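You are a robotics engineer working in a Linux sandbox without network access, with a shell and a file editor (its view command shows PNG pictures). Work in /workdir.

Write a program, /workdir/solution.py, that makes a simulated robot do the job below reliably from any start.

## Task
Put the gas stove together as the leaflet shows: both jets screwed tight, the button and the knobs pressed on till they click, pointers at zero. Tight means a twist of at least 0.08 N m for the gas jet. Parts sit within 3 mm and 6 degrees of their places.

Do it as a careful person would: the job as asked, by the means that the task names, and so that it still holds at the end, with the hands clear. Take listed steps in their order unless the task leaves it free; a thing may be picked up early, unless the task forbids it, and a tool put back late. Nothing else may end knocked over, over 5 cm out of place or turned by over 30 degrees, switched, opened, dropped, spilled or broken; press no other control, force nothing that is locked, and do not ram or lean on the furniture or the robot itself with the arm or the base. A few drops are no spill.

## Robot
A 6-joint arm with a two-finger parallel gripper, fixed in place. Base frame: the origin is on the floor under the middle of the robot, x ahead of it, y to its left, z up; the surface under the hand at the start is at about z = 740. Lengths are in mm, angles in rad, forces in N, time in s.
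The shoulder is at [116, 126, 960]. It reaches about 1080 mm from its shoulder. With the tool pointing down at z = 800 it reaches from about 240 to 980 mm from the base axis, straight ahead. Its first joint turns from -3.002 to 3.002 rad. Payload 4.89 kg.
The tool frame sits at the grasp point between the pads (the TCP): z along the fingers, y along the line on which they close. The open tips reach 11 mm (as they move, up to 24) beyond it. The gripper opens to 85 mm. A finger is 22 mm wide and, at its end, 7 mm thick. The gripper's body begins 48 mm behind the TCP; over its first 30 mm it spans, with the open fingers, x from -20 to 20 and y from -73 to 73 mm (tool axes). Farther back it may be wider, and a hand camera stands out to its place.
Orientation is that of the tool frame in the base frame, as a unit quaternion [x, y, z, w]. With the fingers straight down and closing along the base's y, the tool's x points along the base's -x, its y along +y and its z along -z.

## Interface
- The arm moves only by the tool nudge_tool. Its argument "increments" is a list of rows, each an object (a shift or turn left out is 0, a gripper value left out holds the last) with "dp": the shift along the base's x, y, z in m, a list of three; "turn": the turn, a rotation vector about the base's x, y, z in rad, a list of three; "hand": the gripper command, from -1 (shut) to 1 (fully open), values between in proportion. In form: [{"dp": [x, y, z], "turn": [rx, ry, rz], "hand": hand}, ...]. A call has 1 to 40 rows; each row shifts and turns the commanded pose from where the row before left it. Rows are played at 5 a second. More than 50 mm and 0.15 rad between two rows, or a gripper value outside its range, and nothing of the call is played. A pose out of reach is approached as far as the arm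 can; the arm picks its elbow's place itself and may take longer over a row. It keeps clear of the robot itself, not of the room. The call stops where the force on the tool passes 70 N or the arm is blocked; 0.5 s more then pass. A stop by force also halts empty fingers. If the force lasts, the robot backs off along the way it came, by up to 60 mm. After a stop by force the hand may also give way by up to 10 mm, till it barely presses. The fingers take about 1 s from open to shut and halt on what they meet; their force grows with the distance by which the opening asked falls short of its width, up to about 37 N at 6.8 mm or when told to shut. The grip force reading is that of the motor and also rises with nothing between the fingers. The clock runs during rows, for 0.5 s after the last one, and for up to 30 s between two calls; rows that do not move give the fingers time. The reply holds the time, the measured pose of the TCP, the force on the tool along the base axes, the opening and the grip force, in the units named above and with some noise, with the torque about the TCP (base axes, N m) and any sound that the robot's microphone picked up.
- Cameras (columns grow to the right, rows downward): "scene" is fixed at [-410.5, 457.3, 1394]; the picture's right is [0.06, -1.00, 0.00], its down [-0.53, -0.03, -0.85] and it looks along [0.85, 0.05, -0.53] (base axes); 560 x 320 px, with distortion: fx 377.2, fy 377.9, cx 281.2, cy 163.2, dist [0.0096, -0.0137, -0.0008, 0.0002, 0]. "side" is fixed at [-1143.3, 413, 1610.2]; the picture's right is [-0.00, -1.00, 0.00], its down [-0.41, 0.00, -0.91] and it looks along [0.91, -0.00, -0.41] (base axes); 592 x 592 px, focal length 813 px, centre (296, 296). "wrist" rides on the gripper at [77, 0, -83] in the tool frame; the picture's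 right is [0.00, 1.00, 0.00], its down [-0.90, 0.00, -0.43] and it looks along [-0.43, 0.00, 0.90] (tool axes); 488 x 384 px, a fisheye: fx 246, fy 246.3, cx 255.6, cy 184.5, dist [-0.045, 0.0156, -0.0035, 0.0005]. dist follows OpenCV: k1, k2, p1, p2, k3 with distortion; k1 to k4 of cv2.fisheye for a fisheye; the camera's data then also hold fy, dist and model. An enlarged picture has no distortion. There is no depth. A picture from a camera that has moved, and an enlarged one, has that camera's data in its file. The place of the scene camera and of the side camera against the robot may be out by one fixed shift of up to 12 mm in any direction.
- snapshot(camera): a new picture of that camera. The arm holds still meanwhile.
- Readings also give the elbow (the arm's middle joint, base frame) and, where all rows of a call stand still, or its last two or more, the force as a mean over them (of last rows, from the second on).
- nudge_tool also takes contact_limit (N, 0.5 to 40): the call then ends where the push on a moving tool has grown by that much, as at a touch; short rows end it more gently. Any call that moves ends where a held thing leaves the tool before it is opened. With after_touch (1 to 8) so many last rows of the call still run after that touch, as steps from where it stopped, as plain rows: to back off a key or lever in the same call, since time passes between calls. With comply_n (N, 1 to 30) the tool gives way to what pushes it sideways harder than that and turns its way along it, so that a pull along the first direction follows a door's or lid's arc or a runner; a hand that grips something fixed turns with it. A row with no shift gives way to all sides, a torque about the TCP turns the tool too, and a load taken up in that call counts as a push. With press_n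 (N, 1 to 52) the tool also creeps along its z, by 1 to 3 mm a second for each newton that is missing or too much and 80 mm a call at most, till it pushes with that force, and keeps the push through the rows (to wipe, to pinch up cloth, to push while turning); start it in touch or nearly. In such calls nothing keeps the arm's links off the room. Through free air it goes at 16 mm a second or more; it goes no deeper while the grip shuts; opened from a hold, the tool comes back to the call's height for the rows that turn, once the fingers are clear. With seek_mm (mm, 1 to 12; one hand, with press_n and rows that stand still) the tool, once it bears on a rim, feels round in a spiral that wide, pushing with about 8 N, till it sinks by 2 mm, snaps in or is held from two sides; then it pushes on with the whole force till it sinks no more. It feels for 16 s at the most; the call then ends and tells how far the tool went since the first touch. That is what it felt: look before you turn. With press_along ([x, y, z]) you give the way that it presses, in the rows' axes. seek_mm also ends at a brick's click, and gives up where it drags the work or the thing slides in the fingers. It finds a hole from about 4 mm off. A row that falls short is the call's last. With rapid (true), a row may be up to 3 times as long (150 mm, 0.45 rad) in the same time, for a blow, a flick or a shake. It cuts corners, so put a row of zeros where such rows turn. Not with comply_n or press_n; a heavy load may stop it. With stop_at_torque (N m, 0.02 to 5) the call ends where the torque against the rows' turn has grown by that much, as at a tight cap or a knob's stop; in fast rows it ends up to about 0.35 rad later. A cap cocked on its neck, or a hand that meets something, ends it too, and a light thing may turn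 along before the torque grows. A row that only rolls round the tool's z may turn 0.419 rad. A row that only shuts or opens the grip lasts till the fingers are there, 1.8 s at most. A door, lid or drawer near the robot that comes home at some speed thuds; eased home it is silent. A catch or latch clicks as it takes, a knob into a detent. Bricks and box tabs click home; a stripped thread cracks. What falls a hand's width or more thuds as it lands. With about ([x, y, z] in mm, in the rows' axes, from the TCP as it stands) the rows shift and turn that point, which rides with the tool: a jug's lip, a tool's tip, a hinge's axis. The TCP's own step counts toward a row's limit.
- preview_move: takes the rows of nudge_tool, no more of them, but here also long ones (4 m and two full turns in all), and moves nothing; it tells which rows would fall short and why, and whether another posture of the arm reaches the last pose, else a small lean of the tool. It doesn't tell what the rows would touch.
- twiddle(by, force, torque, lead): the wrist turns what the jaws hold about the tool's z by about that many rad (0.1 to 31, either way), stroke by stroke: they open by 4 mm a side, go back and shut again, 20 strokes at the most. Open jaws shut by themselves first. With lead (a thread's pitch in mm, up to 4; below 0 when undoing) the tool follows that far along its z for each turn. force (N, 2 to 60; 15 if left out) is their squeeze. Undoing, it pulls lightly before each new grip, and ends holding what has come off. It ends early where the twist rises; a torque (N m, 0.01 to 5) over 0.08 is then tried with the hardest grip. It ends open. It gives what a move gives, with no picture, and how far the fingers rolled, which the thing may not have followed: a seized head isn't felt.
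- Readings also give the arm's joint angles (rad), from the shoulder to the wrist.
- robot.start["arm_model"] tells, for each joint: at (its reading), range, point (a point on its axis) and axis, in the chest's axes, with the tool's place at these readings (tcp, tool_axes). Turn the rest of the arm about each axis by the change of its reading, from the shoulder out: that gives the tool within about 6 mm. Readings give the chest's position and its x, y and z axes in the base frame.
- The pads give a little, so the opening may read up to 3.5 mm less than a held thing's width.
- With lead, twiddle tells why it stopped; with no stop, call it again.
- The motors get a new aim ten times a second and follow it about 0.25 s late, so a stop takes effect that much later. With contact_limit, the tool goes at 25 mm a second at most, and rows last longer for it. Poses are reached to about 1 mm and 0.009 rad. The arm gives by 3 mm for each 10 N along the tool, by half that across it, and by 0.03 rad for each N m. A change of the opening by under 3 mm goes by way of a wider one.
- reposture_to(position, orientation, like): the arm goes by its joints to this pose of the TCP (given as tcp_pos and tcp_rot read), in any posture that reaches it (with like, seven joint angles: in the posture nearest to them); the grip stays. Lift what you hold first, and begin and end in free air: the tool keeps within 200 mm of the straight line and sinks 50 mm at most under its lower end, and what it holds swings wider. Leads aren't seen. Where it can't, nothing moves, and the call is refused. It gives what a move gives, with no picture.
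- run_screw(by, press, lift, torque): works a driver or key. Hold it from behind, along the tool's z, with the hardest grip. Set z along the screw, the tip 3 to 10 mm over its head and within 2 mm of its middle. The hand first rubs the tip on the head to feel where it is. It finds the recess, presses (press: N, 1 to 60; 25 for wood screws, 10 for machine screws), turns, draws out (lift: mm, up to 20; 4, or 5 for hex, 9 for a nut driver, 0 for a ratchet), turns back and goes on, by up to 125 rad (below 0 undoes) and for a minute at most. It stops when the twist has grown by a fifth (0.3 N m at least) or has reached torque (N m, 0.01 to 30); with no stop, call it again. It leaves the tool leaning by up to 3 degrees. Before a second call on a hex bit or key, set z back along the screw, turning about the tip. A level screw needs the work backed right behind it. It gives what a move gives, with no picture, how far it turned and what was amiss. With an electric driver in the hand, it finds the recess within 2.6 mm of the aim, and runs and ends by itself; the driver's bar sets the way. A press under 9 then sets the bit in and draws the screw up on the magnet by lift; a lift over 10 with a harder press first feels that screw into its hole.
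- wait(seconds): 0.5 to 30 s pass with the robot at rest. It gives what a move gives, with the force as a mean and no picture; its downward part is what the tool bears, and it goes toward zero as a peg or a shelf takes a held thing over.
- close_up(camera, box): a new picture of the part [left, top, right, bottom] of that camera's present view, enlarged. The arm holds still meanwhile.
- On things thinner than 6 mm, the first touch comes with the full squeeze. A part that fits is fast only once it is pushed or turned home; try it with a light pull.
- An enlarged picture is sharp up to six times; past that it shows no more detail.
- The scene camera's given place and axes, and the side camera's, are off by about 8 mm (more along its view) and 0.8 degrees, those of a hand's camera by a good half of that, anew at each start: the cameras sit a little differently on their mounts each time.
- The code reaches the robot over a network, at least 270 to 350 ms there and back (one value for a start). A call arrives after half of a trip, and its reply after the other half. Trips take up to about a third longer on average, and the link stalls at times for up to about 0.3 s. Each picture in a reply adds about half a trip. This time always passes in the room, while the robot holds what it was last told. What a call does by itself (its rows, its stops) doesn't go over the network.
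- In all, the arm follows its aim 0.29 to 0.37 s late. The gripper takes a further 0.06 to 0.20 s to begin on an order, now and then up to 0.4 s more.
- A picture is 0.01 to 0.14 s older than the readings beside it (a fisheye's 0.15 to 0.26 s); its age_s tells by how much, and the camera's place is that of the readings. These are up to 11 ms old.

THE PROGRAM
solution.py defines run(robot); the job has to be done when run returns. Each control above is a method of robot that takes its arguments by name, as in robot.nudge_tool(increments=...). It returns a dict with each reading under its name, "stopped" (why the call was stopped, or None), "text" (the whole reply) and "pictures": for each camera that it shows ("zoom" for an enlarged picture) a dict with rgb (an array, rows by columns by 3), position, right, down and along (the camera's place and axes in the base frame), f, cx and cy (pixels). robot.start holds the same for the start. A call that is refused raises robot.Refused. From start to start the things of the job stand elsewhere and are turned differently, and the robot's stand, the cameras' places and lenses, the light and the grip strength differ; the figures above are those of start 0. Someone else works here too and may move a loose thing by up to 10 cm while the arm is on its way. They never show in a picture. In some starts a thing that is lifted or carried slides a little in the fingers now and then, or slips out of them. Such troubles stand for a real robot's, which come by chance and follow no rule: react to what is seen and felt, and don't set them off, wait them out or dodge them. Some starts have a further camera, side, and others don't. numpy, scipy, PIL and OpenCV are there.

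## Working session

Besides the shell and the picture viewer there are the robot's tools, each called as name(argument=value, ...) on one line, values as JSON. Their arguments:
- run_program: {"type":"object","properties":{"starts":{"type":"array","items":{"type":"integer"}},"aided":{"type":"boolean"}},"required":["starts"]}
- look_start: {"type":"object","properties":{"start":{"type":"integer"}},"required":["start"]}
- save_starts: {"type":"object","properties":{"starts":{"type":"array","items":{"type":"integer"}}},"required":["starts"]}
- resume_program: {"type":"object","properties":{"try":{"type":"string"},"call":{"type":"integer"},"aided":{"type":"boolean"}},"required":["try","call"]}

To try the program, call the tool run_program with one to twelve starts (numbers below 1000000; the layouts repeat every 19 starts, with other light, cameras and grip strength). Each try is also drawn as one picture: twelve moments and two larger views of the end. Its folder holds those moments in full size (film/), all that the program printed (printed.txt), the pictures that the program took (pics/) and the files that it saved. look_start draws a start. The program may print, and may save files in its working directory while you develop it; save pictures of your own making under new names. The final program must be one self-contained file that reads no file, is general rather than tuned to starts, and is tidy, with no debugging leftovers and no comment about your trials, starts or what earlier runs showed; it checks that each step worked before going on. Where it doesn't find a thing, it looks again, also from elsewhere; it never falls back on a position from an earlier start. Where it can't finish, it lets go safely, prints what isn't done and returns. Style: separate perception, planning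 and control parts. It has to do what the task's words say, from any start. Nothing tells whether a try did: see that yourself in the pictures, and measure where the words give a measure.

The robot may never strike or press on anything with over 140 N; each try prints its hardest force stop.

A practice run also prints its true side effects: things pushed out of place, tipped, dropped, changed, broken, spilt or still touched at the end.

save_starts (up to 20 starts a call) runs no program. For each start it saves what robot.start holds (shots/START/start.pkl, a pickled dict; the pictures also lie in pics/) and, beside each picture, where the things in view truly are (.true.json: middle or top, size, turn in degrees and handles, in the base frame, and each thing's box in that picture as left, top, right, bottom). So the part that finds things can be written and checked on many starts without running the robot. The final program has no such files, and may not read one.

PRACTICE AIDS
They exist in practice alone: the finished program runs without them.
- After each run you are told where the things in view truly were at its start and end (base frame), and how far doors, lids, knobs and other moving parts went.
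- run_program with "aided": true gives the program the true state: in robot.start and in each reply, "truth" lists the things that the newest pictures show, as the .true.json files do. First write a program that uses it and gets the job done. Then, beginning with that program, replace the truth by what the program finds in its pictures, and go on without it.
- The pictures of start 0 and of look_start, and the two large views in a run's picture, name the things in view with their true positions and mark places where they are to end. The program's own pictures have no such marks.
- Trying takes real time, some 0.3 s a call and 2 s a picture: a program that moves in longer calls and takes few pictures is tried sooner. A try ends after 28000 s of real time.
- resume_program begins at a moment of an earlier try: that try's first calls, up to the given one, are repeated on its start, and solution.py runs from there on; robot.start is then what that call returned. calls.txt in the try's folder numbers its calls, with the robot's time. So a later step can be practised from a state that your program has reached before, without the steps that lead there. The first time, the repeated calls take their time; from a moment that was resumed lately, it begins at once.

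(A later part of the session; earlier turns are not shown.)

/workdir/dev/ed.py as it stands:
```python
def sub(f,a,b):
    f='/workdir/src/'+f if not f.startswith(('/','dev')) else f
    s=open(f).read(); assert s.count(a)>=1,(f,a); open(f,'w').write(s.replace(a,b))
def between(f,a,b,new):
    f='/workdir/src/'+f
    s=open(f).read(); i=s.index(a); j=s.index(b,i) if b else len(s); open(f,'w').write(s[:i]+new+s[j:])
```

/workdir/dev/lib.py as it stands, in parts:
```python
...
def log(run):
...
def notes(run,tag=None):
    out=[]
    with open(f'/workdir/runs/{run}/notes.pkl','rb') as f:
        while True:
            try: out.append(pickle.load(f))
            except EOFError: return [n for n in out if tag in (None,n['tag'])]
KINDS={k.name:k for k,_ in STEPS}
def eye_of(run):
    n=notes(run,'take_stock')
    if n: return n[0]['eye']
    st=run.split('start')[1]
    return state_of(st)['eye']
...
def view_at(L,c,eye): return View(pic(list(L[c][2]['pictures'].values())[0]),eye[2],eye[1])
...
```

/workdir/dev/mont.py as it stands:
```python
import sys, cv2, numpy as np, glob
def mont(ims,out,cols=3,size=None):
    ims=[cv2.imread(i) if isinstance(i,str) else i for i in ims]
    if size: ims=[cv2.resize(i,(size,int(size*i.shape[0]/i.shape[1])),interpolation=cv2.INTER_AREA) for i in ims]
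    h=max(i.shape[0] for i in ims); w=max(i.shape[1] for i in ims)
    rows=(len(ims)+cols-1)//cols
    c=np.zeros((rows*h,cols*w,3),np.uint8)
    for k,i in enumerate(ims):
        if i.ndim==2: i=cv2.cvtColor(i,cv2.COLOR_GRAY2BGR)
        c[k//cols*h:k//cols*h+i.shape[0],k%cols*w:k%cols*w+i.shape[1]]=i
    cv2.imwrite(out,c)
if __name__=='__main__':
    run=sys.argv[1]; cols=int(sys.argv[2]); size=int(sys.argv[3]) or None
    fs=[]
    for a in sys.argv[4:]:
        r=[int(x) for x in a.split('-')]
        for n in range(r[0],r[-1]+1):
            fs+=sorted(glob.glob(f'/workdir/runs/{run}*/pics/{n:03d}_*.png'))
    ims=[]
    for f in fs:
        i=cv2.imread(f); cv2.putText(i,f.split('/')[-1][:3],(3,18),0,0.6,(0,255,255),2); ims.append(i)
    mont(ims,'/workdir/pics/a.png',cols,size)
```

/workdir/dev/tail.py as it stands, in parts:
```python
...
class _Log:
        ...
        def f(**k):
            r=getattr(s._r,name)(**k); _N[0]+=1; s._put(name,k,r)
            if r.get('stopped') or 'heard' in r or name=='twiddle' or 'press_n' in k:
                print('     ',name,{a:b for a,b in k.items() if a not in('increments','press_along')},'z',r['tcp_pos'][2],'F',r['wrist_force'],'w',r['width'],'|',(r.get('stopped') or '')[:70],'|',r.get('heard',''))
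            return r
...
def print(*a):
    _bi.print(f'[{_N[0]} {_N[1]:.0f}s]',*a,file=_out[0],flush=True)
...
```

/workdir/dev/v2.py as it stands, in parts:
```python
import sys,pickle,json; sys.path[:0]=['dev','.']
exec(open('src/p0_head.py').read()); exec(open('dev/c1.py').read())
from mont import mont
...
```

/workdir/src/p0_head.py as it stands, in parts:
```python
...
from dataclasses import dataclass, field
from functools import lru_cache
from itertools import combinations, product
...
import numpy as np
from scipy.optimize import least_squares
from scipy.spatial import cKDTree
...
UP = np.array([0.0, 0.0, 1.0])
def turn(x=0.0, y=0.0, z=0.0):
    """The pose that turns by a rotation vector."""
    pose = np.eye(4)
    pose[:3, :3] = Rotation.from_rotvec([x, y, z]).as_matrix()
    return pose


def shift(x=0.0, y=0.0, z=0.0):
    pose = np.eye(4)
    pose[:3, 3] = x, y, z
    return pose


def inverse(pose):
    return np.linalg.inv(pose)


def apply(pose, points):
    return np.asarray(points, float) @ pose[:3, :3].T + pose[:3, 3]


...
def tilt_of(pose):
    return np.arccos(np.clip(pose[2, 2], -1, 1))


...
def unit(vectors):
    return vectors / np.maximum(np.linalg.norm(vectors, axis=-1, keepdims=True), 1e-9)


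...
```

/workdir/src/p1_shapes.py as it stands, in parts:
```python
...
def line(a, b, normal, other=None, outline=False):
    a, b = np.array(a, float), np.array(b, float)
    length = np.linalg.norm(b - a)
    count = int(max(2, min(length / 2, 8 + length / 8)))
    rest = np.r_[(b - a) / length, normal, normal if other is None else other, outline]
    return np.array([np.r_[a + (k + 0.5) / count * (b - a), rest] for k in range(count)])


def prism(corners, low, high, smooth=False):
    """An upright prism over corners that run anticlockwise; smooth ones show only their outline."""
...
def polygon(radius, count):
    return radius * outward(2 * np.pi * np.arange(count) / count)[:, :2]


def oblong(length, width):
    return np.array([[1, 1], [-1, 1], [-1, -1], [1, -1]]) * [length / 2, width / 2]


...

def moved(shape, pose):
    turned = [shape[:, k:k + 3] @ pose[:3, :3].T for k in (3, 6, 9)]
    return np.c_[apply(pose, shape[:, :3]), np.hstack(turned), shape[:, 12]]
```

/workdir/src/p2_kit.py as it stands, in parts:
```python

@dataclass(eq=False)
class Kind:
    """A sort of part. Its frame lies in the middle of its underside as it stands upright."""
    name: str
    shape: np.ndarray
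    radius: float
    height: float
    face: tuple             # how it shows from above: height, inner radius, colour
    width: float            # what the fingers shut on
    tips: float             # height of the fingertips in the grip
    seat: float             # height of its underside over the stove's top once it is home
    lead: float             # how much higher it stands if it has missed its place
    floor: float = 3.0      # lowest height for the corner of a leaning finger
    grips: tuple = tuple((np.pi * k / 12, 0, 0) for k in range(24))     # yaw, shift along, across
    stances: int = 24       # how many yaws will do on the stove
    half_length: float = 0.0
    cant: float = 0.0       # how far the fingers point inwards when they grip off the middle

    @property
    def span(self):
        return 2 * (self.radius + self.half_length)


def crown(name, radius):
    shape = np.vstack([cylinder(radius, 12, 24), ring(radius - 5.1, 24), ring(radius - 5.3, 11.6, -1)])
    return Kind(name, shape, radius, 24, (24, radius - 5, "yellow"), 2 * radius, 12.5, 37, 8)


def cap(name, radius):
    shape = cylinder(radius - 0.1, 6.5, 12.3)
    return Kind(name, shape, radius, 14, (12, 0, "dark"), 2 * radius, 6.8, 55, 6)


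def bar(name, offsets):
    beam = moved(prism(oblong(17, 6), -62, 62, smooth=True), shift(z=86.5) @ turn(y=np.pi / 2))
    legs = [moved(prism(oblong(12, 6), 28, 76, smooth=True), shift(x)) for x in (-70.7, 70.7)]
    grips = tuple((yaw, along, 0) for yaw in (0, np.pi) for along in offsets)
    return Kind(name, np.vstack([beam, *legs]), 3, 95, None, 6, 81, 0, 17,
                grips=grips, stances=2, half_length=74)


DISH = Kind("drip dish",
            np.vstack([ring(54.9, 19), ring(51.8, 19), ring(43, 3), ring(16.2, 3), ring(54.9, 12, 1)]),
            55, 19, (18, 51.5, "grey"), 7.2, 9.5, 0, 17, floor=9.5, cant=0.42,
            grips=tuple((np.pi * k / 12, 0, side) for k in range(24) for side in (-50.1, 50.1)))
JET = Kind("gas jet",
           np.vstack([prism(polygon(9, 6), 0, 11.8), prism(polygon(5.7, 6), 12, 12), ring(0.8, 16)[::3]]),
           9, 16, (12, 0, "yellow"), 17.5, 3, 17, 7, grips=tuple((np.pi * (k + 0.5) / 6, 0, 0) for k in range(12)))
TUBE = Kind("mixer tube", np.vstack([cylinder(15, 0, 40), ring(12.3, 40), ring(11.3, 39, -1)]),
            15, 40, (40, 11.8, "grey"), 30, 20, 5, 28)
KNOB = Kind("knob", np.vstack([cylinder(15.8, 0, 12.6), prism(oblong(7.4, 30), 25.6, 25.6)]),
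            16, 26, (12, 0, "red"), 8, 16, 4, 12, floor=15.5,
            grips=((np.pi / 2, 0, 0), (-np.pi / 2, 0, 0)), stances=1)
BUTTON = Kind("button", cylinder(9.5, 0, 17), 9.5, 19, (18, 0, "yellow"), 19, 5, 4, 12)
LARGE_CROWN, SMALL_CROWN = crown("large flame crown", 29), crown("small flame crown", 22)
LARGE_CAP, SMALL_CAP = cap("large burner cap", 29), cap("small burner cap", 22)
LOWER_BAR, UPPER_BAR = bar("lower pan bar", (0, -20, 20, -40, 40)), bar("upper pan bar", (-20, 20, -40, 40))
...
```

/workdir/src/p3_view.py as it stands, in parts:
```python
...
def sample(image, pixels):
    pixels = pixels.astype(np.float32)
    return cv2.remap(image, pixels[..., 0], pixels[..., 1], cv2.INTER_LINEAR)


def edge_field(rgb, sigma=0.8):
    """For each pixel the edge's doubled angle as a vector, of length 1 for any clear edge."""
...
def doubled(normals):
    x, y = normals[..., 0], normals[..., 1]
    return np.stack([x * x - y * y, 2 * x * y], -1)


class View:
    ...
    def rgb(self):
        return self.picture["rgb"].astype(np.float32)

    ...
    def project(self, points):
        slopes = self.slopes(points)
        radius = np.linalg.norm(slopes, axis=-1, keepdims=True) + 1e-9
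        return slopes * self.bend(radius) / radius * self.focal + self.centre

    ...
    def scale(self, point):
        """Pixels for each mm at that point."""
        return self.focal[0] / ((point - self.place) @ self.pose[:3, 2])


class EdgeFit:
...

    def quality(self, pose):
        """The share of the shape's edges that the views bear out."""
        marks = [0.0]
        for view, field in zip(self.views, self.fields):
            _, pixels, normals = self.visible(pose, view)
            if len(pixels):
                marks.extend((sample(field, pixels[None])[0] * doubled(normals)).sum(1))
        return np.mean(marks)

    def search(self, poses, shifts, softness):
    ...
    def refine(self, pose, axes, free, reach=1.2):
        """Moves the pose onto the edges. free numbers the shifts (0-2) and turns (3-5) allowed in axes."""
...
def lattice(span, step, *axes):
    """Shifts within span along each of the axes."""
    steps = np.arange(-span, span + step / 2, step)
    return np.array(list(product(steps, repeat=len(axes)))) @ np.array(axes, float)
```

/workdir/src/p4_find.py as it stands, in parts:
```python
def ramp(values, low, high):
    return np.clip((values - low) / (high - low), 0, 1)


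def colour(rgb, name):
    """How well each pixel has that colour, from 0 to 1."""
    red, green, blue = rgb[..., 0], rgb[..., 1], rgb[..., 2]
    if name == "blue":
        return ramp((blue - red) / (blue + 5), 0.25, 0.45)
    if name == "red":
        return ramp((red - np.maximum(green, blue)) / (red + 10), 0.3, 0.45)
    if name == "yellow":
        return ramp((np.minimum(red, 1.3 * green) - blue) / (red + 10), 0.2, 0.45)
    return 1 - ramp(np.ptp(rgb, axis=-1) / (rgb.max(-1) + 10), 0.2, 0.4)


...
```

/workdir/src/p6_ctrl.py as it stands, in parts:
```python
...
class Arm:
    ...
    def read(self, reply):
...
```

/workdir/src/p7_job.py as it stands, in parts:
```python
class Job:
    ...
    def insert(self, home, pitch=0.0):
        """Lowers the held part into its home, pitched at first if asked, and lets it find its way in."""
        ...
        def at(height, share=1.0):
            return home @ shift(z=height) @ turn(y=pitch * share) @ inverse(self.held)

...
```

run_program(starts=[0,5,11], aided=true)

```text
start 0: the program ran to its end; ended at 619 s after 210 calls; force stops 0; side effects: none; picture: runs/018_start0/film.png
truly, at the start (base frame, mm): gas stove body middle [527.0, 476.0, 775.0], turned -47.0 degrees; drip dish middle [389.0, 709.0, 749.0], turned -42.0 degrees; mixer tube middle [286.0, 556.0, 760.0], turned 157.0 degrees; large flame crown middle [146.0, 642.0, 752.0], turned 115.0 degrees; large burner cap middle [362.0, 356.0, 747.0], turned -82.0 degrees; lower pan bar middle [286.0, 800.0, 793.0], turned 50.0 degrees; upper pan bar middle [255.0, 825.0, 793.0], turned 50.0 degrees; drip dish middle [788.0, 374.0, 749.0], turned -46.0 degrees; mixer tube middle [459.0, 230.0, 760.0], turned 89.0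 degrees; small flame crown middle [844.0, 115.0, 752.0], turned -178.0 degrees; small burner cap middle [633.0, 134.0, 747.0], turned -33.0 degrees; lower pan bar middle [837.0, 279.0, 793.0], turned 42.0 degrees; upper pan bar middle [864.0, 249.0, 793.0], turned 42.0 degrees; gas jet middle [288.0, 455.0, 748.0], turned 13.0 degrees; stove knob middle [307.0, 634.0, 753.0], turned -53.0 degrees; gas jet middle [378.0, 252.0, 748.0], turned 139.0 degrees
truly, at the end (base frame, mm): gas stove body middle [527.0, 476.0, 775.0], turned -47.0 degrees; drip dish middle [389.0, 709.0, 749.0], turned -42.0 degrees; mixer tube middle [591.0, 11.0, 754.0], turned -90.0 degrees; large flame crown middle [234.0, 678.0, 752.0], turned 170.0 degrees; large burner cap middle [282.0, 368.0, 747.0], turned 34.0 degrees; lower pan bar middle [338.0, 740.0, 754.0], turned 49.0 degrees; upper pan bar middle [255.0, 825.0, 793.0], turned 50.0 degrees; drip dish middle [788.0, 374.0, 749.0], turned -46.0 degrees; mixer tube middle [459.0, 230.0, 760.0], turned 89.0 degrees; small flame crown middle [568.0, 90.0, 752.0], turned -2.0 degrees; small burner cap middle [687.0, 78.0, 747.0], turned 24.0 degrees; lower pan bar middle [837.0, 279.0, 793.0], turned 42.0 degrees; upper pan bar middle [864.0, 249.0, 793.0], turned 42.0 degrees; gas jet middle [111.0, 533.0, 749.0], turned 147.0 degrees; stove knob middle [242.0, 498.0, 756.0], turned 150.0 degrees; gas jet middle [378.0, 252.0, 748.0], turned 139.0 degrees

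start 5: the program ran to its end; ended at 613 s after 246 calls; force stops 0; side effects: none; picture: runs/018_start5/film.png
truly, at the start (base frame, mm): gas stove body middle [629.0, -23.0, 775.0], turned -87.0 degrees; drip dish middle [710.0, 235.0, 749.0], turned -90.0 degrees; mixer tube middle [458.0, 166.0, 760.0], turned -133.0 degrees; large flame crown middle [590.0, 215.0, 752.0], turned -90.0 degrees; large burner cap middle [422.0, 271.0, 747.0], turned -132.0 degrees; lower pan bar middle [686.0, 360.0, 793.0], turned -9.0 degrees; upper pan bar middle [692.0, 400.0, 793.0], turned -9.0 degrees; drip dish middle [685.0, -282.0, 749.0], turned -90.0 degrees; mixer tube middle [416.0, -253.0, 760.0], turned 75.0 degrees; small flame crown middle [635.0, -518.0, 752.0], turned -61.0 degrees; small burner cap middle [390.0, -42.0, 747.0], turned 28.0 degrees; lower pan bar middle [672.0, -403.0, 793.0], turned 5.0 degrees; upper pan bar middle [676.0, -443.0, 793.0], turned 5.0 degrees; gas jet middle [462.0, 52.0, 748.0], turned -3.0 degrees; stove knob middle [522.0, 249.0, 753.0], turned -150.0 degrees; gas jet middle [427.0, -164.0, 748.0], turned 164.0 degrees
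truly, at the end (base frame, mm): gas stove body middle [629.0, -23.0, 775.0], turned -87.0 degrees; drip dish middle [683.0, 74.0, 810.0], turned -90.0 degrees; mixer tube middle [438.0, 207.0, 754.0], turned 163.0 degrees; large flame crown middle [595.0, 230.0, 753.0], turned -62.0 degrees; large burner cap middle [494.0, 217.0, 747.0], turned 56.0 degrees; lower pan bar middle [672.0, 234.0, 756.0], turned -19.0 degrees; upper pan bar middle [702.0, 402.0, 807.0], turned -11.0 degrees; drip dish middle [687.0, -285.0, 749.0], turned -90.0 degrees; mixer tube middle [613.0, -30.0, 806.0], turned 78.0 degrees; small flame crown middle [638.0, -242.0, 763.0], turned 89.0 degrees; small burner cap middle [390.0, -42.0, 747.0], turned 28.0 degrees; lower pan bar middle [672.0, -403.0, 793.0], turned 5.0 degrees; upper pan bar middle [676.0, -443.0, 793.0], turned 5.0 degrees; gas jet middle [482.0, 42.0, 748.0], turned -11.0 degrees; stove knob middle [599.0, 42.0, 799.0], turned -149.0 degrees; gas jet middle [559.0, 56.0, 795.0], turned -154.0 degrees

start 11: the program ran to its end; ended at 558 s after 226 calls; force stops 0; side effects: none; picture: runs/018_start11/film.png
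truly, at the start (base frame, mm): gas stove body middle [641.0, 66.0, 775.0], turned -89.0 degrees; drip dish middle [715.0, 334.0, 749.0], turned -86.0 degrees; mixer tube middle [409.0, 270.0, 760.0], turned -58.0 degrees; large flame crown middle [304.0, 188.0, 752.0], turned 150.0 degrees; large burner cap middle [542.0, 374.0, 747.0], turned -143.0 degrees; lower pan bar middle [621.0, 465.0, 793.0], turned 3.0 degrees; upper pan bar middle [619.0, 505.0, 793.0], turned 3.0 degrees; drip dish middle [710.0, -194.0, 749.0], turned -89.0 degrees; mixer tube middle [459.0, -62.0, 760.0], turned -83.0 degrees; small flame crown middle [421.0, 195.0, 752.0], turned -122.0 degrees; small burner cap middle [297.0, -318.0, 747.0], turned -143.0 degrees; lower pan bar middle [649.0, -309.0, 793.0], turned 5.0 degrees; upper pan bar middle [652.0, -349.0, 793.0], turned 5.0 degrees; gas jet middle [420.0, 134.0, 748.0], turned 102.0 degrees; stove knob middle [619.0, 350.0, 753.0], turned -78.0 degrees; gas jet middle [415.0, -174.0, 748.0], turned -22.0 degrees
truly, at the end (base frame, mm): gas stove body middle [641.0, 66.0, 775.0], turned -89.0 degrees; drip dish middle [697.0, 283.0, 773.0], turned -80.0 degrees; mixer tube middle [408.0, 269.0, 760.0], turned -69.0 degrees; large flame crown middle [453.0, 40.0, 752.0], turned -136.0 degrees; large burner cap middle [542.0, 374.0, 747.0], turned -143.0 degrees; lower pan bar middle [621.0, 465.0, 794.0], turned 3.0 degrees; upper pan bar middle [649.0, 155.0, 796.0], turned 0.0 degrees; drip dish middle [710.0, -194.0, 749.0], turned -89.0 degrees; mixer tube middle [506.0, -24.0, 760.0], turned -76.0 degrees; small flame crown middle [421.0, 195.0, 752.0], turned -122.0 degrees; small burner cap middle [570.0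, -8.0, 797.0], turned -150.0 degrees; lower pan bar middle [649.0, -309.0, 793.0], turned 5.0 degrees; upper pan bar middle [652.0, -349.0, 793.0], turned 5.0 degrees; gas jet middle [420.0, 135.0, 748.0], turned 106.0 degrees; stove knob middle [624.0, 234.0, 799.0], turned -75.0 degrees; gas jet middle [415.0, -174.0, 748.0], turned -22.0 degrees
```

```bash
cd /workdir && for s in 0 5 11; do echo "# $s"; grep -h "LIES\|SETBACK\|Trace\|Error\|cost\| w " runs/018_start$s/out.txt | grep -v "take ->\|nudge" | sed 's/^\[[0-9]* [0-9]*s\] //' | tr '\n' ';' | sed 's/;LIES/\n/g; s/\.0//g' | cut -c1-200; done
python3 - <<'E'
exec(open('/workdir/dev/lib.py').read())
run='018_start0'; L=log(run); eye=eye_of(run); ims=[]
for n in notes(run,'stray')[:8]:
    for c in n['calls']:
        v=view_at(L,c,eye); p=v.project(np.array(n['truth']['centre'])); s=v.scale(np.array(n['truth']['centre']))*(max(n['truth']['size'])*0.62+4)
        M=np.array([[2*s/250,0,p[0]-s],[0,2*s/250,p[1]-s]]); im=cv2.warpAffine((255*(v.rgb/255)**.7).astype(np.uint8)[...,::-1],M,(250,250),flags=cv2.INTER_CUBIC|cv2.WARP_INVERSE_MAP); ims.append(im)
mont(ims,'/workdir/pics/a.png',6,250)
E
```

```text
# 0
cost 238922146086735;w 17.1;cost 32.12841567252597
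 gas jet ([111, 533, 749], 90, 147);cost 62.515342134525646;w 29.7;cost 06976730105935312
 mixer tube ([591, 11, 754], 90, -90);cost 109.91008879369775;w 18.4;cost 31.192742247027756
 button None;cost 234.4021524063952;w 31.7;cost 1.615607753209084
 knob ([242, 498, 756], 90, 150);cost 65.41654530088091;w 43.3;cost 274.6868475379218
 small flame crown ([568, 90, 752], 0, -2);cost 105.75445177070111;w 43.6;cost 580.6007284864863
 small burner cap ([687, 78, 747], 180, 24);cost 60.271316564397466;w 56.8;cost 128.99222980911787
 large flame crown ([234, 678, 752], 0, 170);cost 90.34678646800356;w 57.9;cost 354.2957620077807;SETBACK a move ended early: out of reach;  take  -> None w 5.8 tool (285.7 799 880.6 y49.9 t0.1)
 lower pan bar ([338, 740, 754], 75, 49);
# 5
  take  -> None w 29.6 tool (458.4 166.3 813.2 y0 t0)
 mixer tube ([457, 201, 754], 90, 179);  take  -> None w 28.6 tool (415.1 -254.2 812.3 y-105 t0.1)
 mixer tube ([612, -30, 806], 0, 78);  take  -> None w 17.2 tool (462.6 51.9 796.4 y11.7 t0.2)
 gas jet ([482, 42, 748], 0, -11);  take  -> None w 17.3 tool (426.4 -165.4 797.2 y-0.5 t0.3)
 gas jet ([559, 57, 795], 82, -154);  take  -> None w 18.9 tool (552.5 -500 797.7 y0 t0.2)
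 button None;  take  -> None w 8.1 tool (524.1 247 809.1 y-59.7 t0.2)
 knob ([599, 42, 799], 0, -149);  take  -> None w 42.3 tool (636.3 -517.5 803.2 y-45 t0.4)
 small flame crown ([638, -242, 763], 137, 89);  take  -> None w 56.7 tool (422 270.6 795.4 y-30 t0.3)
 large burner cap ([494, 217, 747], 180, 56);  take  -> None w 7.5 tool (664.6 275.9 805.4 y46.2 t24.3)
 drip dish ([683, 74, 810], 13, -90);  take  -> None w 6 tool (740.2 393.5 879.2 y-10 t18.2)
 upper pan bar ([702, 402, 807], 9, -11);  take  -> None w 5.8 tool (638.5 372.1 878.5 y169.4 t27.4)
 lower pan bar ([672, 234, 756], 90, -19);
# 11
  take  -> None w 7.6 tool (672.6 375 802.4 y46.2 t24.5)
 drip dish ([697, 283, 773], 34, -80);  take  -> None w 29.9 tool (408.9 270.8 812.8 y-30.4 t0.5)
 mixer tube ([408, 269, 760], 0, -69);  take  -> None w 17 tool (420.9 132.8 796.5 y-62.9 t0.3)
 gas jet ([420, 135, 748], 0, 106);  take  -> None w 18.4 tool (526.3 -335.6 799 y0 t4.5)
 button None;  take  -> None w 29.6 tool (460.2 -60.7 813.4 y0 t0.2)
 mixer tube ([506, -24, 760], 0, -76);  take  -> None w 8 tool (619.4 349.7 808.6 y14.3 t0.2)
 knob ([624, 234, 799], 0, -75);  take  -> None w 56.1 tool (304.6 187.3 800.7 y75 t0.3)
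 large flame crown ([453, 40, 752], 180, -136);  take  -> None w 42.7 tool (296.9 -315.7 798.6 y-14.9 t0.1)
 small burner cap ([570, -8, 797], 17, -150);  take  -> None w 6 tool (579.2 503.4 879.9 y3.6 t0.2)
 upper pan bar ([649, 155, 796], 82, 0);  take  -> None w 5.9 tool (621.5 464.8 880.4 y3.6 t0.1)
 lower pan bar ([621, 465, 794], 1, 3);
```

View /workdir/pics/a.png

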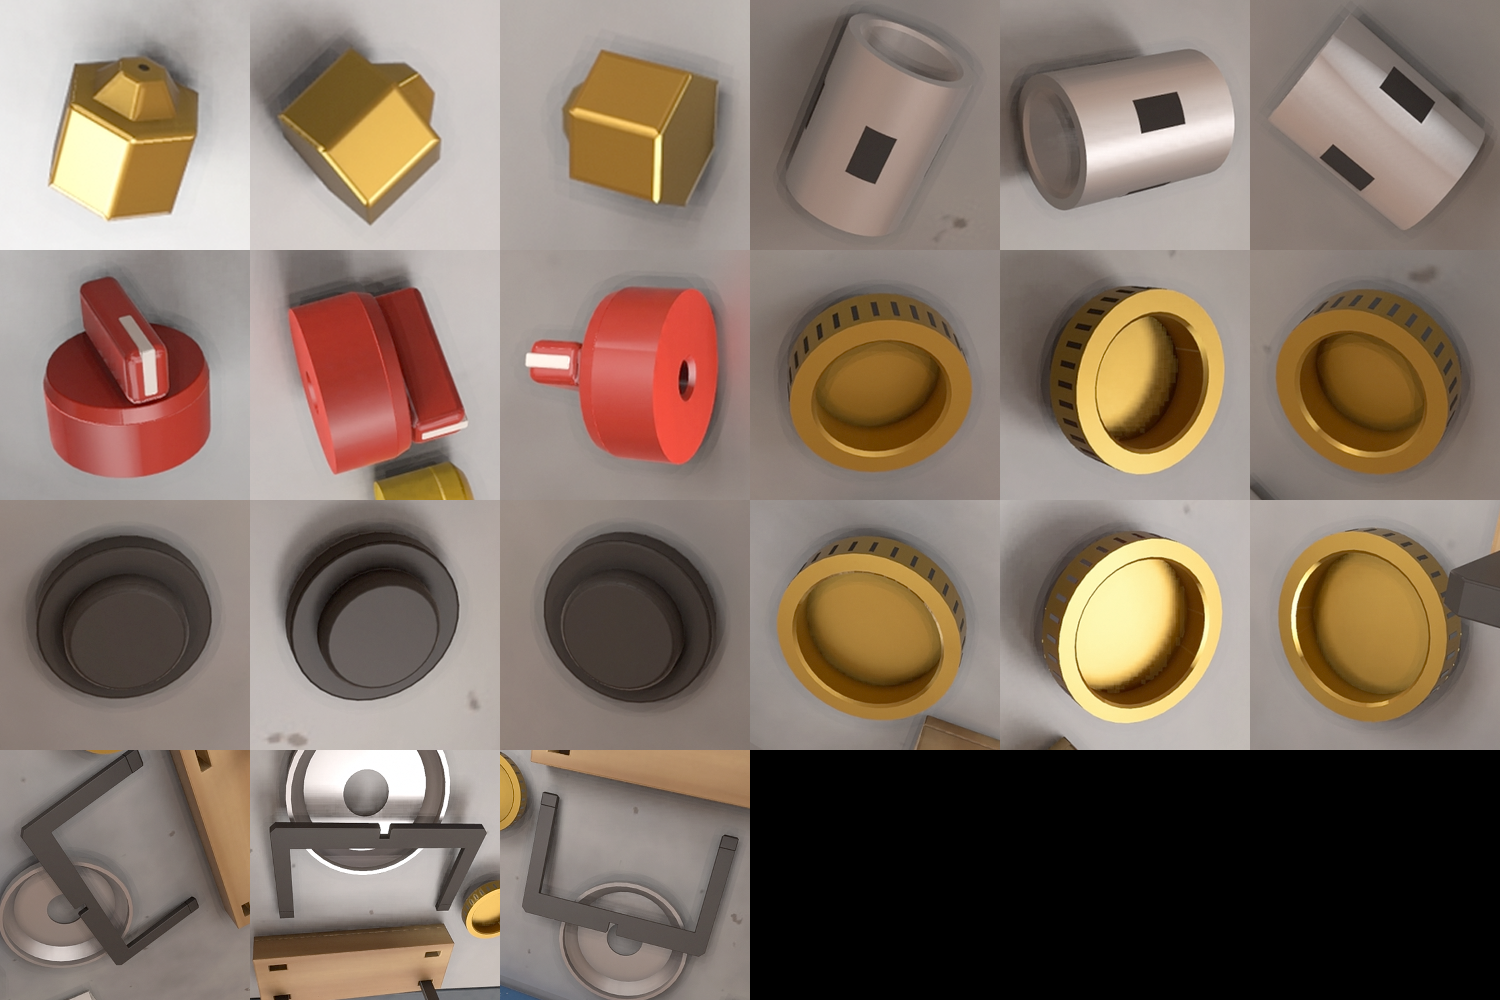

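```bash
cd /workdir && python3 - <<'E'
exec(open('/workdir/dev/lib.py').read())
def crop(v,c,s,n=250):
    p=v.project(c); s=v.scale(c)*s
    M=np.array([[2*s/n,0,p[0]-s],[0,2*s/n,p[1]-s]]); return cv2.warpAffine((255*(v.rgb/255)**.7).astype(np.uint8)[...,::-1],M,(n,n),flags=cv2.INTER_CUBIC|cv2.WARP_INVERSE_MAP)
ims=[]
for run,sel in (('018_start5',(3,5,6,7,8,9)),('018_start11',(0,5,6,7))):
    L=log(run); eye=eye_of(run)
    for i in sel:
        n=notes(run,'stray')[i]
        for c in n['calls'][:2]: ims.append(crop(view_at(L,c,eye),np.array(n['truth']['centre']),max(n['truth']['size'])*0.62+8))
run='018_start0'; L=log(run); eye=eye_of(run); n=notes(run,'stray')[-1]; v=view_at(L,n['calls'][2],eye)
for p in ((.15,.2),(.9,.35)):
    im=(255*(v.rgb/255)**.6).astype(np.uint8)[...,::-1]
n=notes(run,'stray')[2]
ims.append(cv2.imread(list(L[n['calls'][1]][2]['pictures'].values())[0]['file'])); ims.append(cv2.imread(list(L[n['calls'][2]][2]['pictures'].values())[0]['file']))
ims.append(cv2.imread(f'/workdir/runs/018_start5/film/'+sorted(os.listdir('/workdir/runs/018_start5/film'))[-1]))
mont(ims,'/workdir/pics/a.png',6,250)
print([t['name'] for t in L[n['calls'][0]][2]['truth']], v.size)
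E
```

```text
['gas stove body', 'drip dish', 'mixer tube', 'large flame crown', 'large burner cap', 'lower pan bar', 'upper pan bar', 'drip dish', 'mixer tube', 'small flame crown', 'small burner cap', 'lower pan bar', 'upper pan bar', 'gas jet', 'stove knob', 'gas jet'] [488 488]
```

View /workdir/pics/a.png

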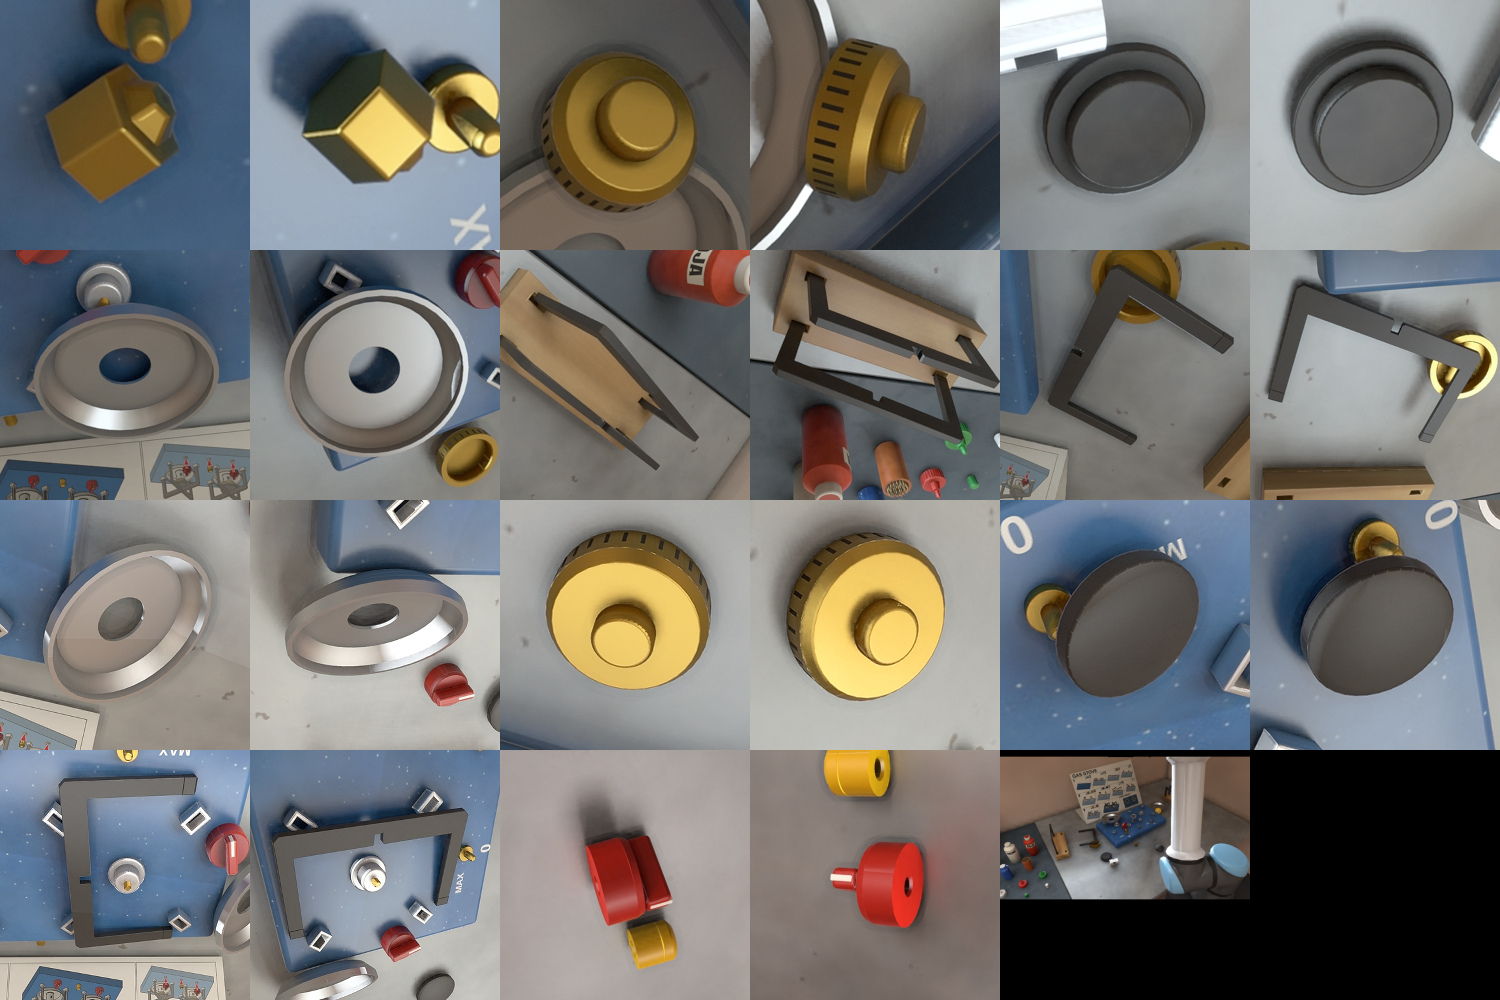

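```bash
cd /workdir && cat > /tmp/e.py <<'E'
exec(open('/workdir/dev/ed.py').read())
sub('p1_shapes.py','''def moved(shape''','''def slab(corners, low, high, outline=False):
    """All edges of an upright prism over corners that run anticlockwise."""
    corners = np.c_[corners, np.zeros(len(corners))]
    following = np.roll(corners, -1, 0)
    faces = unit(np.cross(following - corners, UP))
    edges = []
    for a, b, face, before in zip(corners, following, faces, np.roll(faces, 1, 0)):
        edges += [line(a + low * UP, a + high * UP, face, before, outline),
                  line(a + low * UP, b + low * UP, face, -UP, outline),
                  line(a + high * UP, b + high * UP, face, UP, outline)]
    return np.vstack(edges)


def lathe(profile):
    """All edges of a turned body. Its profile lists radii and heights and runs anticlockwise."""
    corners = np.insert(np.array(profile, float), 1, 0, axis=1)
    following = np.roll(corners, -1, 0)
    faces = unit(np.cross((0, 1, 0), following - corners))
    edges = []
    for a, b, face, before in zip(corners, following, faces, np.roll(faces, 1, 0)):
        if a[0] > 0:
            point = np.r_[a, 0, 1, 0, face, before, 0][None]
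            edges += [moved(point, turn(z=yaw)) for yaw in np.arange(0, 2 * np.pi, 1 / (2 + a[0] / 3))]
        if face[0] > 0.5:
            side = line(a, b, *(apply(turn(z=yaw), face) for yaw in (-np.pi / 48, np.pi / 48)), outline=True)
            edges += [moved(side, turn(z=np.pi * k / 24)) for k in range(48)]
    return np.vstack(edges)


def moved(shape''')
open('/workdir/src/p2b_solid.py','w').write('''

@dataclass
class Solid:
    """A part as it shows from all sides, and the ways to take it wherever it has fallen."""
    colour: str
    profile: list           # of its turned body
    holds: list             # frames (the fingers shut along their y) with the width there
    details: tuple = ()     # further edges
    period: float = 0.0     # the turn about its axis after which it looks the same; 0 if it is round

    @cached_property
    def shape(self):
        return np.vstack([lathe(self.profile), *self.details] if self.profile else self.details)


def girdle(height, width):
    return [(turn(z=np.pi * k / 12) @ shift(z=height), width) for k in range(24)]


def crown_solid(r):
    profile = [(0, 0), (10.7, 0), (10.7, 9), (r - 3, 9), (r, 12), (r, 24), (r - 5.2, 24), (r - 5.2, 11.6), (0, 11.6)]
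    return Solid("yellow", profile, girdle(18, 2 * r))


def cap_solid(r):
    return Solid("dark", [(0, 0), (r - 6.3, 0), (r - 6.3, 6.5), (r, 6.5), (r, 12.3), (0, 14)], girdle(9.4, 2 * r))


def bar_solid(notch_on_top):
    lower, upper = [(-3.5, 78), (-3.5, 86.5), (3.5, 86.5), (3.5, 78)], [(3.5, 95), (3.5, 86.5), (-3.5, 86.5), (-3.5, 95)]
    outline = [(-76.7, 0), (-64.7, 0), (-64.7, 78), *lower * (not notch_on_top), (64.7, 78), (64.7, 0), (76.7, 0),
               (76.7, 91), (73, 95), *upper * notch_on_top, (-73, 95), (-76.7, 91)]
    holds = [(turn(z=yaw) @ shift(x, 0, 87), 6) for yaw in (0, np.pi) for x in (-40, -20, 20, 40)]
    holds += [(turn(z=yaw) @ shift(0, y, z), 12) for yaw in (-np.pi / 2, np.pi / 2) for y in (-70.7, 70.7) for z in (45, 60)]
    return Solid("dark", [], holds, [moved(slab(outline, -3, 3, outline=True), turn(x=np.pi / 2))], np.pi)


WINDOW = moved(prism(oblong(9, 6), 14.8, 14.8), shift(z=14) @ turn(y=np.pi / 2))
SOLIDS = {
    DISH: Solid("grey", [(16.2, 0), (45, 0), (54.9, 12), (54.9, 19), (51.8, 19), (51.8, 13), (43, 3), (16.2, 3)],
                [(turn(z=yaw) @ shift(0, 1.04 * side, 14) @ turn(x=-DISH.cant * np.sign(side)), DISH.width)
                 for yaw, _, side in DISH.grips]),
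    JET: Solid("yellow", [(0, 8), (6.5, 8), (2.5, 16), (0, 16)], girdle(6, 17), [slab(polygon(9, 6), 0, 12)], np.pi / 3),
    TUBE: Solid("grey", [(12, 0), (15, 0), (15, 40), (12, 40)], girdle(20, 30),
                [moved(WINDOW, turn(z=np.pi * k / 2)) for k in range(4)], np.pi / 2),
    KNOB: Solid("red", [(3.7, 0), (15.9, 0), (15.9, 12.6), (14.5, 14), (0, 14), (0, 8), (3.7, 8)], girdle(6.5, 32),
                [slab(oblong(7.6, 30), 14, 25.8)], np.pi),
    BUTTON: Solid("yellow", [(3.7, 0), (9.5, 0), (9.5, 17), (8, 19), (0, 19), (0, 8), (3.7, 8)], girdle(9, 19)),
    LARGE_CROWN: crown_solid(29), SMALL_CROWN: crown_solid(22), LARGE_CAP: cap_solid(29), SMALL_CAP: cap_solid(22),
    LOWER_BAR: bar_solid(True), UPPER_BAR: bar_solid(False)}
''')
sub('p0_head.py','import lru_cache','import cached_property, lru_cache')
sub('p3_view.py','''    def quality(self, pose):
        """The share of the shape's edges that the views bear out."""
        marks = [0.0]
        for view, field in zip(self.views, self.fields):
            _, pixels, normals = self.visible(pose, view)
            if len(pixels):
                marks.extend((sample(field, pixels[None])[0] * doubled(normals)).sum(1))
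        return np.mean(marks)
''','''    def marks(self, pose):
        """How well the views bear out each visible point of the shape's edges."""
        marks = [0.0]
        for view, field in zip(self.views, self.fields):
            _, pixels, normals = self.visible(pose, view)
            if len(pixels):
                marks.extend((sample(field, pixels[None])[0] * doubled(normals)).sum(1))
        return np.array(marks)

    def quality(self, pose):
        return self.marks(pose).mean()
''')
sub('p3_view.py','''    return 1 - ramp(np.ptp(rgb, axis=-1) / (rgb.max(-1) + 10), 0.2, 0.4)
''','''    grey = 1 - ramp(np.ptp(rgb, axis=-1) / (rgb.max(-1) + 10), 0.2, 0.4)
    if name == "dark":
        light = rgb.mean(-1)
        return grey * (1 - ramp(light / np.percentile(light, 65), 0.45, 0.85))
    return grey
''')
open('/workdir/src/p4b_fallen.py','w').write('''

# ---------------------------------------------------------------- parts that have fallen

class SolidFit(EdgeFit):
    """Lays a part on the views' edges whichever way it is turned."""

    def __init__(self, kind, views):
        self.kind, self.solid = kind, SOLIDS[kind]
        super().__init__(self.solid.shape, views)
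        self.core = (self.shape[:, :3] - 2 * unit(self.shape[:, 6:9] + self.shape[:, 9:12]))[::5]
        self.section = np.zeros((200, 240), np.uint8)
        if self.solid.profile:
            cv2.fillPoly(self.section, [np.int32(4 * np.array(self.solid.profile) + (0, 8))], 1)
            self.section = cv2.erode(self.section, np.ones((5, 5)))

    def visible(self, pose, view):
        points, pixels, normals = super().visible(pose, view)
        towards = unit(apply(inverse(pose), view.place) - points)
        x, y, z = np.moveaxis(points[:, None] + np.geomspace(1.5, 40, 12)[:, None] * towards[:, None], -1, 0)
        seen = ~self.section[np.int32(4 * z + 8).clip(0, 199), np.int32(4 * np.hypot(x, y)).clip(0, 239)].any(1)
        return points[seen], pixels[seen], normals[seen]

    def attitudes(self, step=np.pi / 12):
        """All ways in which the part can be turned about its middle."""
        spins = np.arange(0, self.solid.period or step, step)
        return [turn(z=yaw) @ turn(y=tilt) @ turn(z=spin) @ shift(z=-self.kind.height / 2)
                for tilt in np.arange(0, np.pi + step / 2, step) for spin in spins
                for yaw in np.linspace(0, 2 * np.pi, 1 + int(2 * np.pi * abs(np.sin(tilt)) / step), endpoint=False)]

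    def rough_poses(self, spot, places, grain):
        """For each attitude the best of the places (near spot) for the part's middle, the likeliest first."""
        half = int(0.75 * np.hypot(self.kind.span, self.kind.height) / grain)
        layers = []
        for view in self.views:
            factor = 1 / (grain * view.scale(spot))
            small = cv2.resize(view.rgb, None, fx=factor, fy=factor, interpolation=cv2.INTER_AREA)
            image = np.dstack([edge_field(small), colour(small, self.solid.colour)])
            columns, rows = np.int32((view.project(places) + 0.5) * factor).clip(0, len(small) - 1).T
            layers.append((view, factor, np.pad(image, [(half, half), (half, half), (0, 0)]), (rows, columns)))
        found = []
        for attitude in self.attitudes():
            pose, marks, count = shift(*spot) @ attitude, 0.0, 0
            for view, factor, image, cells in layers:
                _, pixels, normals = self.visible(pose, view)
                spots = np.r_[pixels, view.project(apply(pose, self.core))] - view.project(spot)
                values = block_diag(doubled(normals), np.full((len(self.core), 1), 0.5 * len(pixels) / len(self.core)))
                kernel = np.zeros((2 * half + 1, 2 * half + 1, 3), np.float32)
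                np.add.at(kernel, tuple(np.int32(spots * factor + half + 0.5).clip(0, 2 * half).T[::-1]), values)
                marks = marks + cv2.matchTemplate(image, kernel, cv2.TM_CCORR)[cells]
                count += len(pixels)
            found.append((marks.max() / (count + 1), shift(*places[marks.argmax()]) @ attitude))
        return [pose for _, pose in sorted(found, key=lambda entry: -entry[0])]

    def settle(self, pose, grain):
        for reach in (2.5 * grain, 1.2 * grain, 1.0):
            pose = self.refine(pose, np.eye(4), range(6), reach)
        return pose


def fit_fallen(kind, views, spot, others):
    """The pose of a part that lies anyhow near the spot, though not where others are, and the fit's quality."""
    fit, grain = SolidFit(kind, views), np.clip(kind.span / 32, 1, 4.5)
    places = spot + lattice(22 + kind.span / 8, grain, *np.eye(3))
    for other in others:
        places = places[np.linalg.norm(places - other, axis=1) > 15]
    poses = [fit.settle(pose, grain) for pose in fit.rough_poses(spot, places, grain)[:20]]
    pose = max(poses, key=lambda pose: (fit.marks(pose) - 0.25).sum())
    return pose, fit.quality(pose)
''')
sub('p0_head.py','from scipy.optimize','from scipy.linalg import block_diag\nfrom scipy.optimize')
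E
python3 /tmp/e.py
cat > dev/t_fall.py <<'E'
exec(open('/workdir/dev/lib.py').read())
from multiprocessing import Pool
def crop(im,v,c,s,n=250):
    p=v.project(c); s=v.scale(c)*s
    M=np.array([[2*s/n,0,p[0]-s],[0,2*s/n,p[1]-s]]); return cv2.warpAffine(im,M,(n,n),flags=cv2.INTER_CUBIC|cv2.WARP_INVERSE_MAP)
def one(a):
    run,i=a; L=log(run); eye=eye_of(run); n=notes(run,'stray')[i]; kind=KINDS[n['kind']]; c=np.array(n['truth']['centre']); tt=n['truth']['tilt']
    if run=='018_start0' and i==2 and BUT: kind=BUTTON; c=np.array(BUT)
    views=[view_at(L,k,eye) for k in n['calls']]; t=time.time(); rng=np.random.default_rng(i)
    spot=c+rng.uniform(-1,1,3)*[10,10,15]; pose,q=fit_fallen(kind,views,spot,[]); f=SolidFit(kind,views)
    mid=apply(pose,kind.height/2*UP); ims=[]
    for v in views:
        im=(255*(v.rgb/255)**.7).astype(np.uint8)[...,::-1].copy()
        for p in f.visible(pose,v)[1]: cv2.circle(im,tuple(int(round(x*16)) for x in p),20,(0,255,0),-1,cv2.LINE_AA,4)
        ims.append(crop(im,v,mid,max(kind.span,kind.height)*0.62+5))
    return f"{run[9:]}:{i} {kind.name:18s} d {(mid-c).round(1)} tilt {np.degrees(tilt_of(pose)):.0f}/{tt} q {q:.2f} {time.time()-t:.0f}s",ims
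BUT=None
if __name__=='__main__':
    jobs=[(r,i) for r in ('018_start0','018_start5','018_start11') for i in range(len(notes(r,'stray')))]
    if sys.argv[1:]: jobs=[('018_start'+a.split(':')[0],int(a.split(':')[1])) for a in sys.argv[1:]]
    with Pool(2) as p: res=p.map(one,jobs,1)
    for s,_ in res: print(s)
    pickle.dump([r[1] for r in res],open('/tmp/ims.pkl','wb'))
    mont([i for r in res[:8] for i in r[1]],'/workdir/pics/a.png',6,250)
E
OMP_NUM_THREADS=1 python3 dev/t_fall.py
```

```text
Traceback (most recent call last):
  File "/tmp/e.py", line 105, in <module>
    sub('p3_view.py','''    return 1 - ramp(np.ptp(rgb, axis=-1) / (rgb.max(-1) + 10), 0.2, 0.4)
    ~~~^^^^^^^^^^^^^^^^^^^^^^^^^^^^^^^^^^^^^^^^^^^^^^^^^^^^^^^^^^^^^^^^^^^^^^^^^^^^^^^^^^^^^^^^^
  File "<string>", line 3, in sub
AssertionError: ('/workdir/src/p3_view.py', '    return 1 - ramp(np.ptp(rgb, axis=-1) / (rgb.max(-1) + 10), 0.2, 0.4)\n')
multiprocessing.pool.RemoteTraceback: 
"""
Traceback (most recent call last):
  File "/workdir/dev/t_fall.py", line 10, in one
    spot=c+rng.uniform(-1,1,3)*[10,10,15]; pose,q=fit_fallen(kind,views,spot,[]); f=SolidFit(kind,views)
                                                  ^^^^^^^^^^
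NameError: name 'fit_fallen' is not defined
"""

The above exception was the direct cause of the following exception:

Traceback (most recent call last):
  File "/workdir/dev/t_fall.py", line 21, in <module>
    with Pool(2) as p: res=p.map(one,jobs,1)
                           ~~~~~^^^^^^^^^^^^
NameError: name 'fit_fallen' is not defined
```

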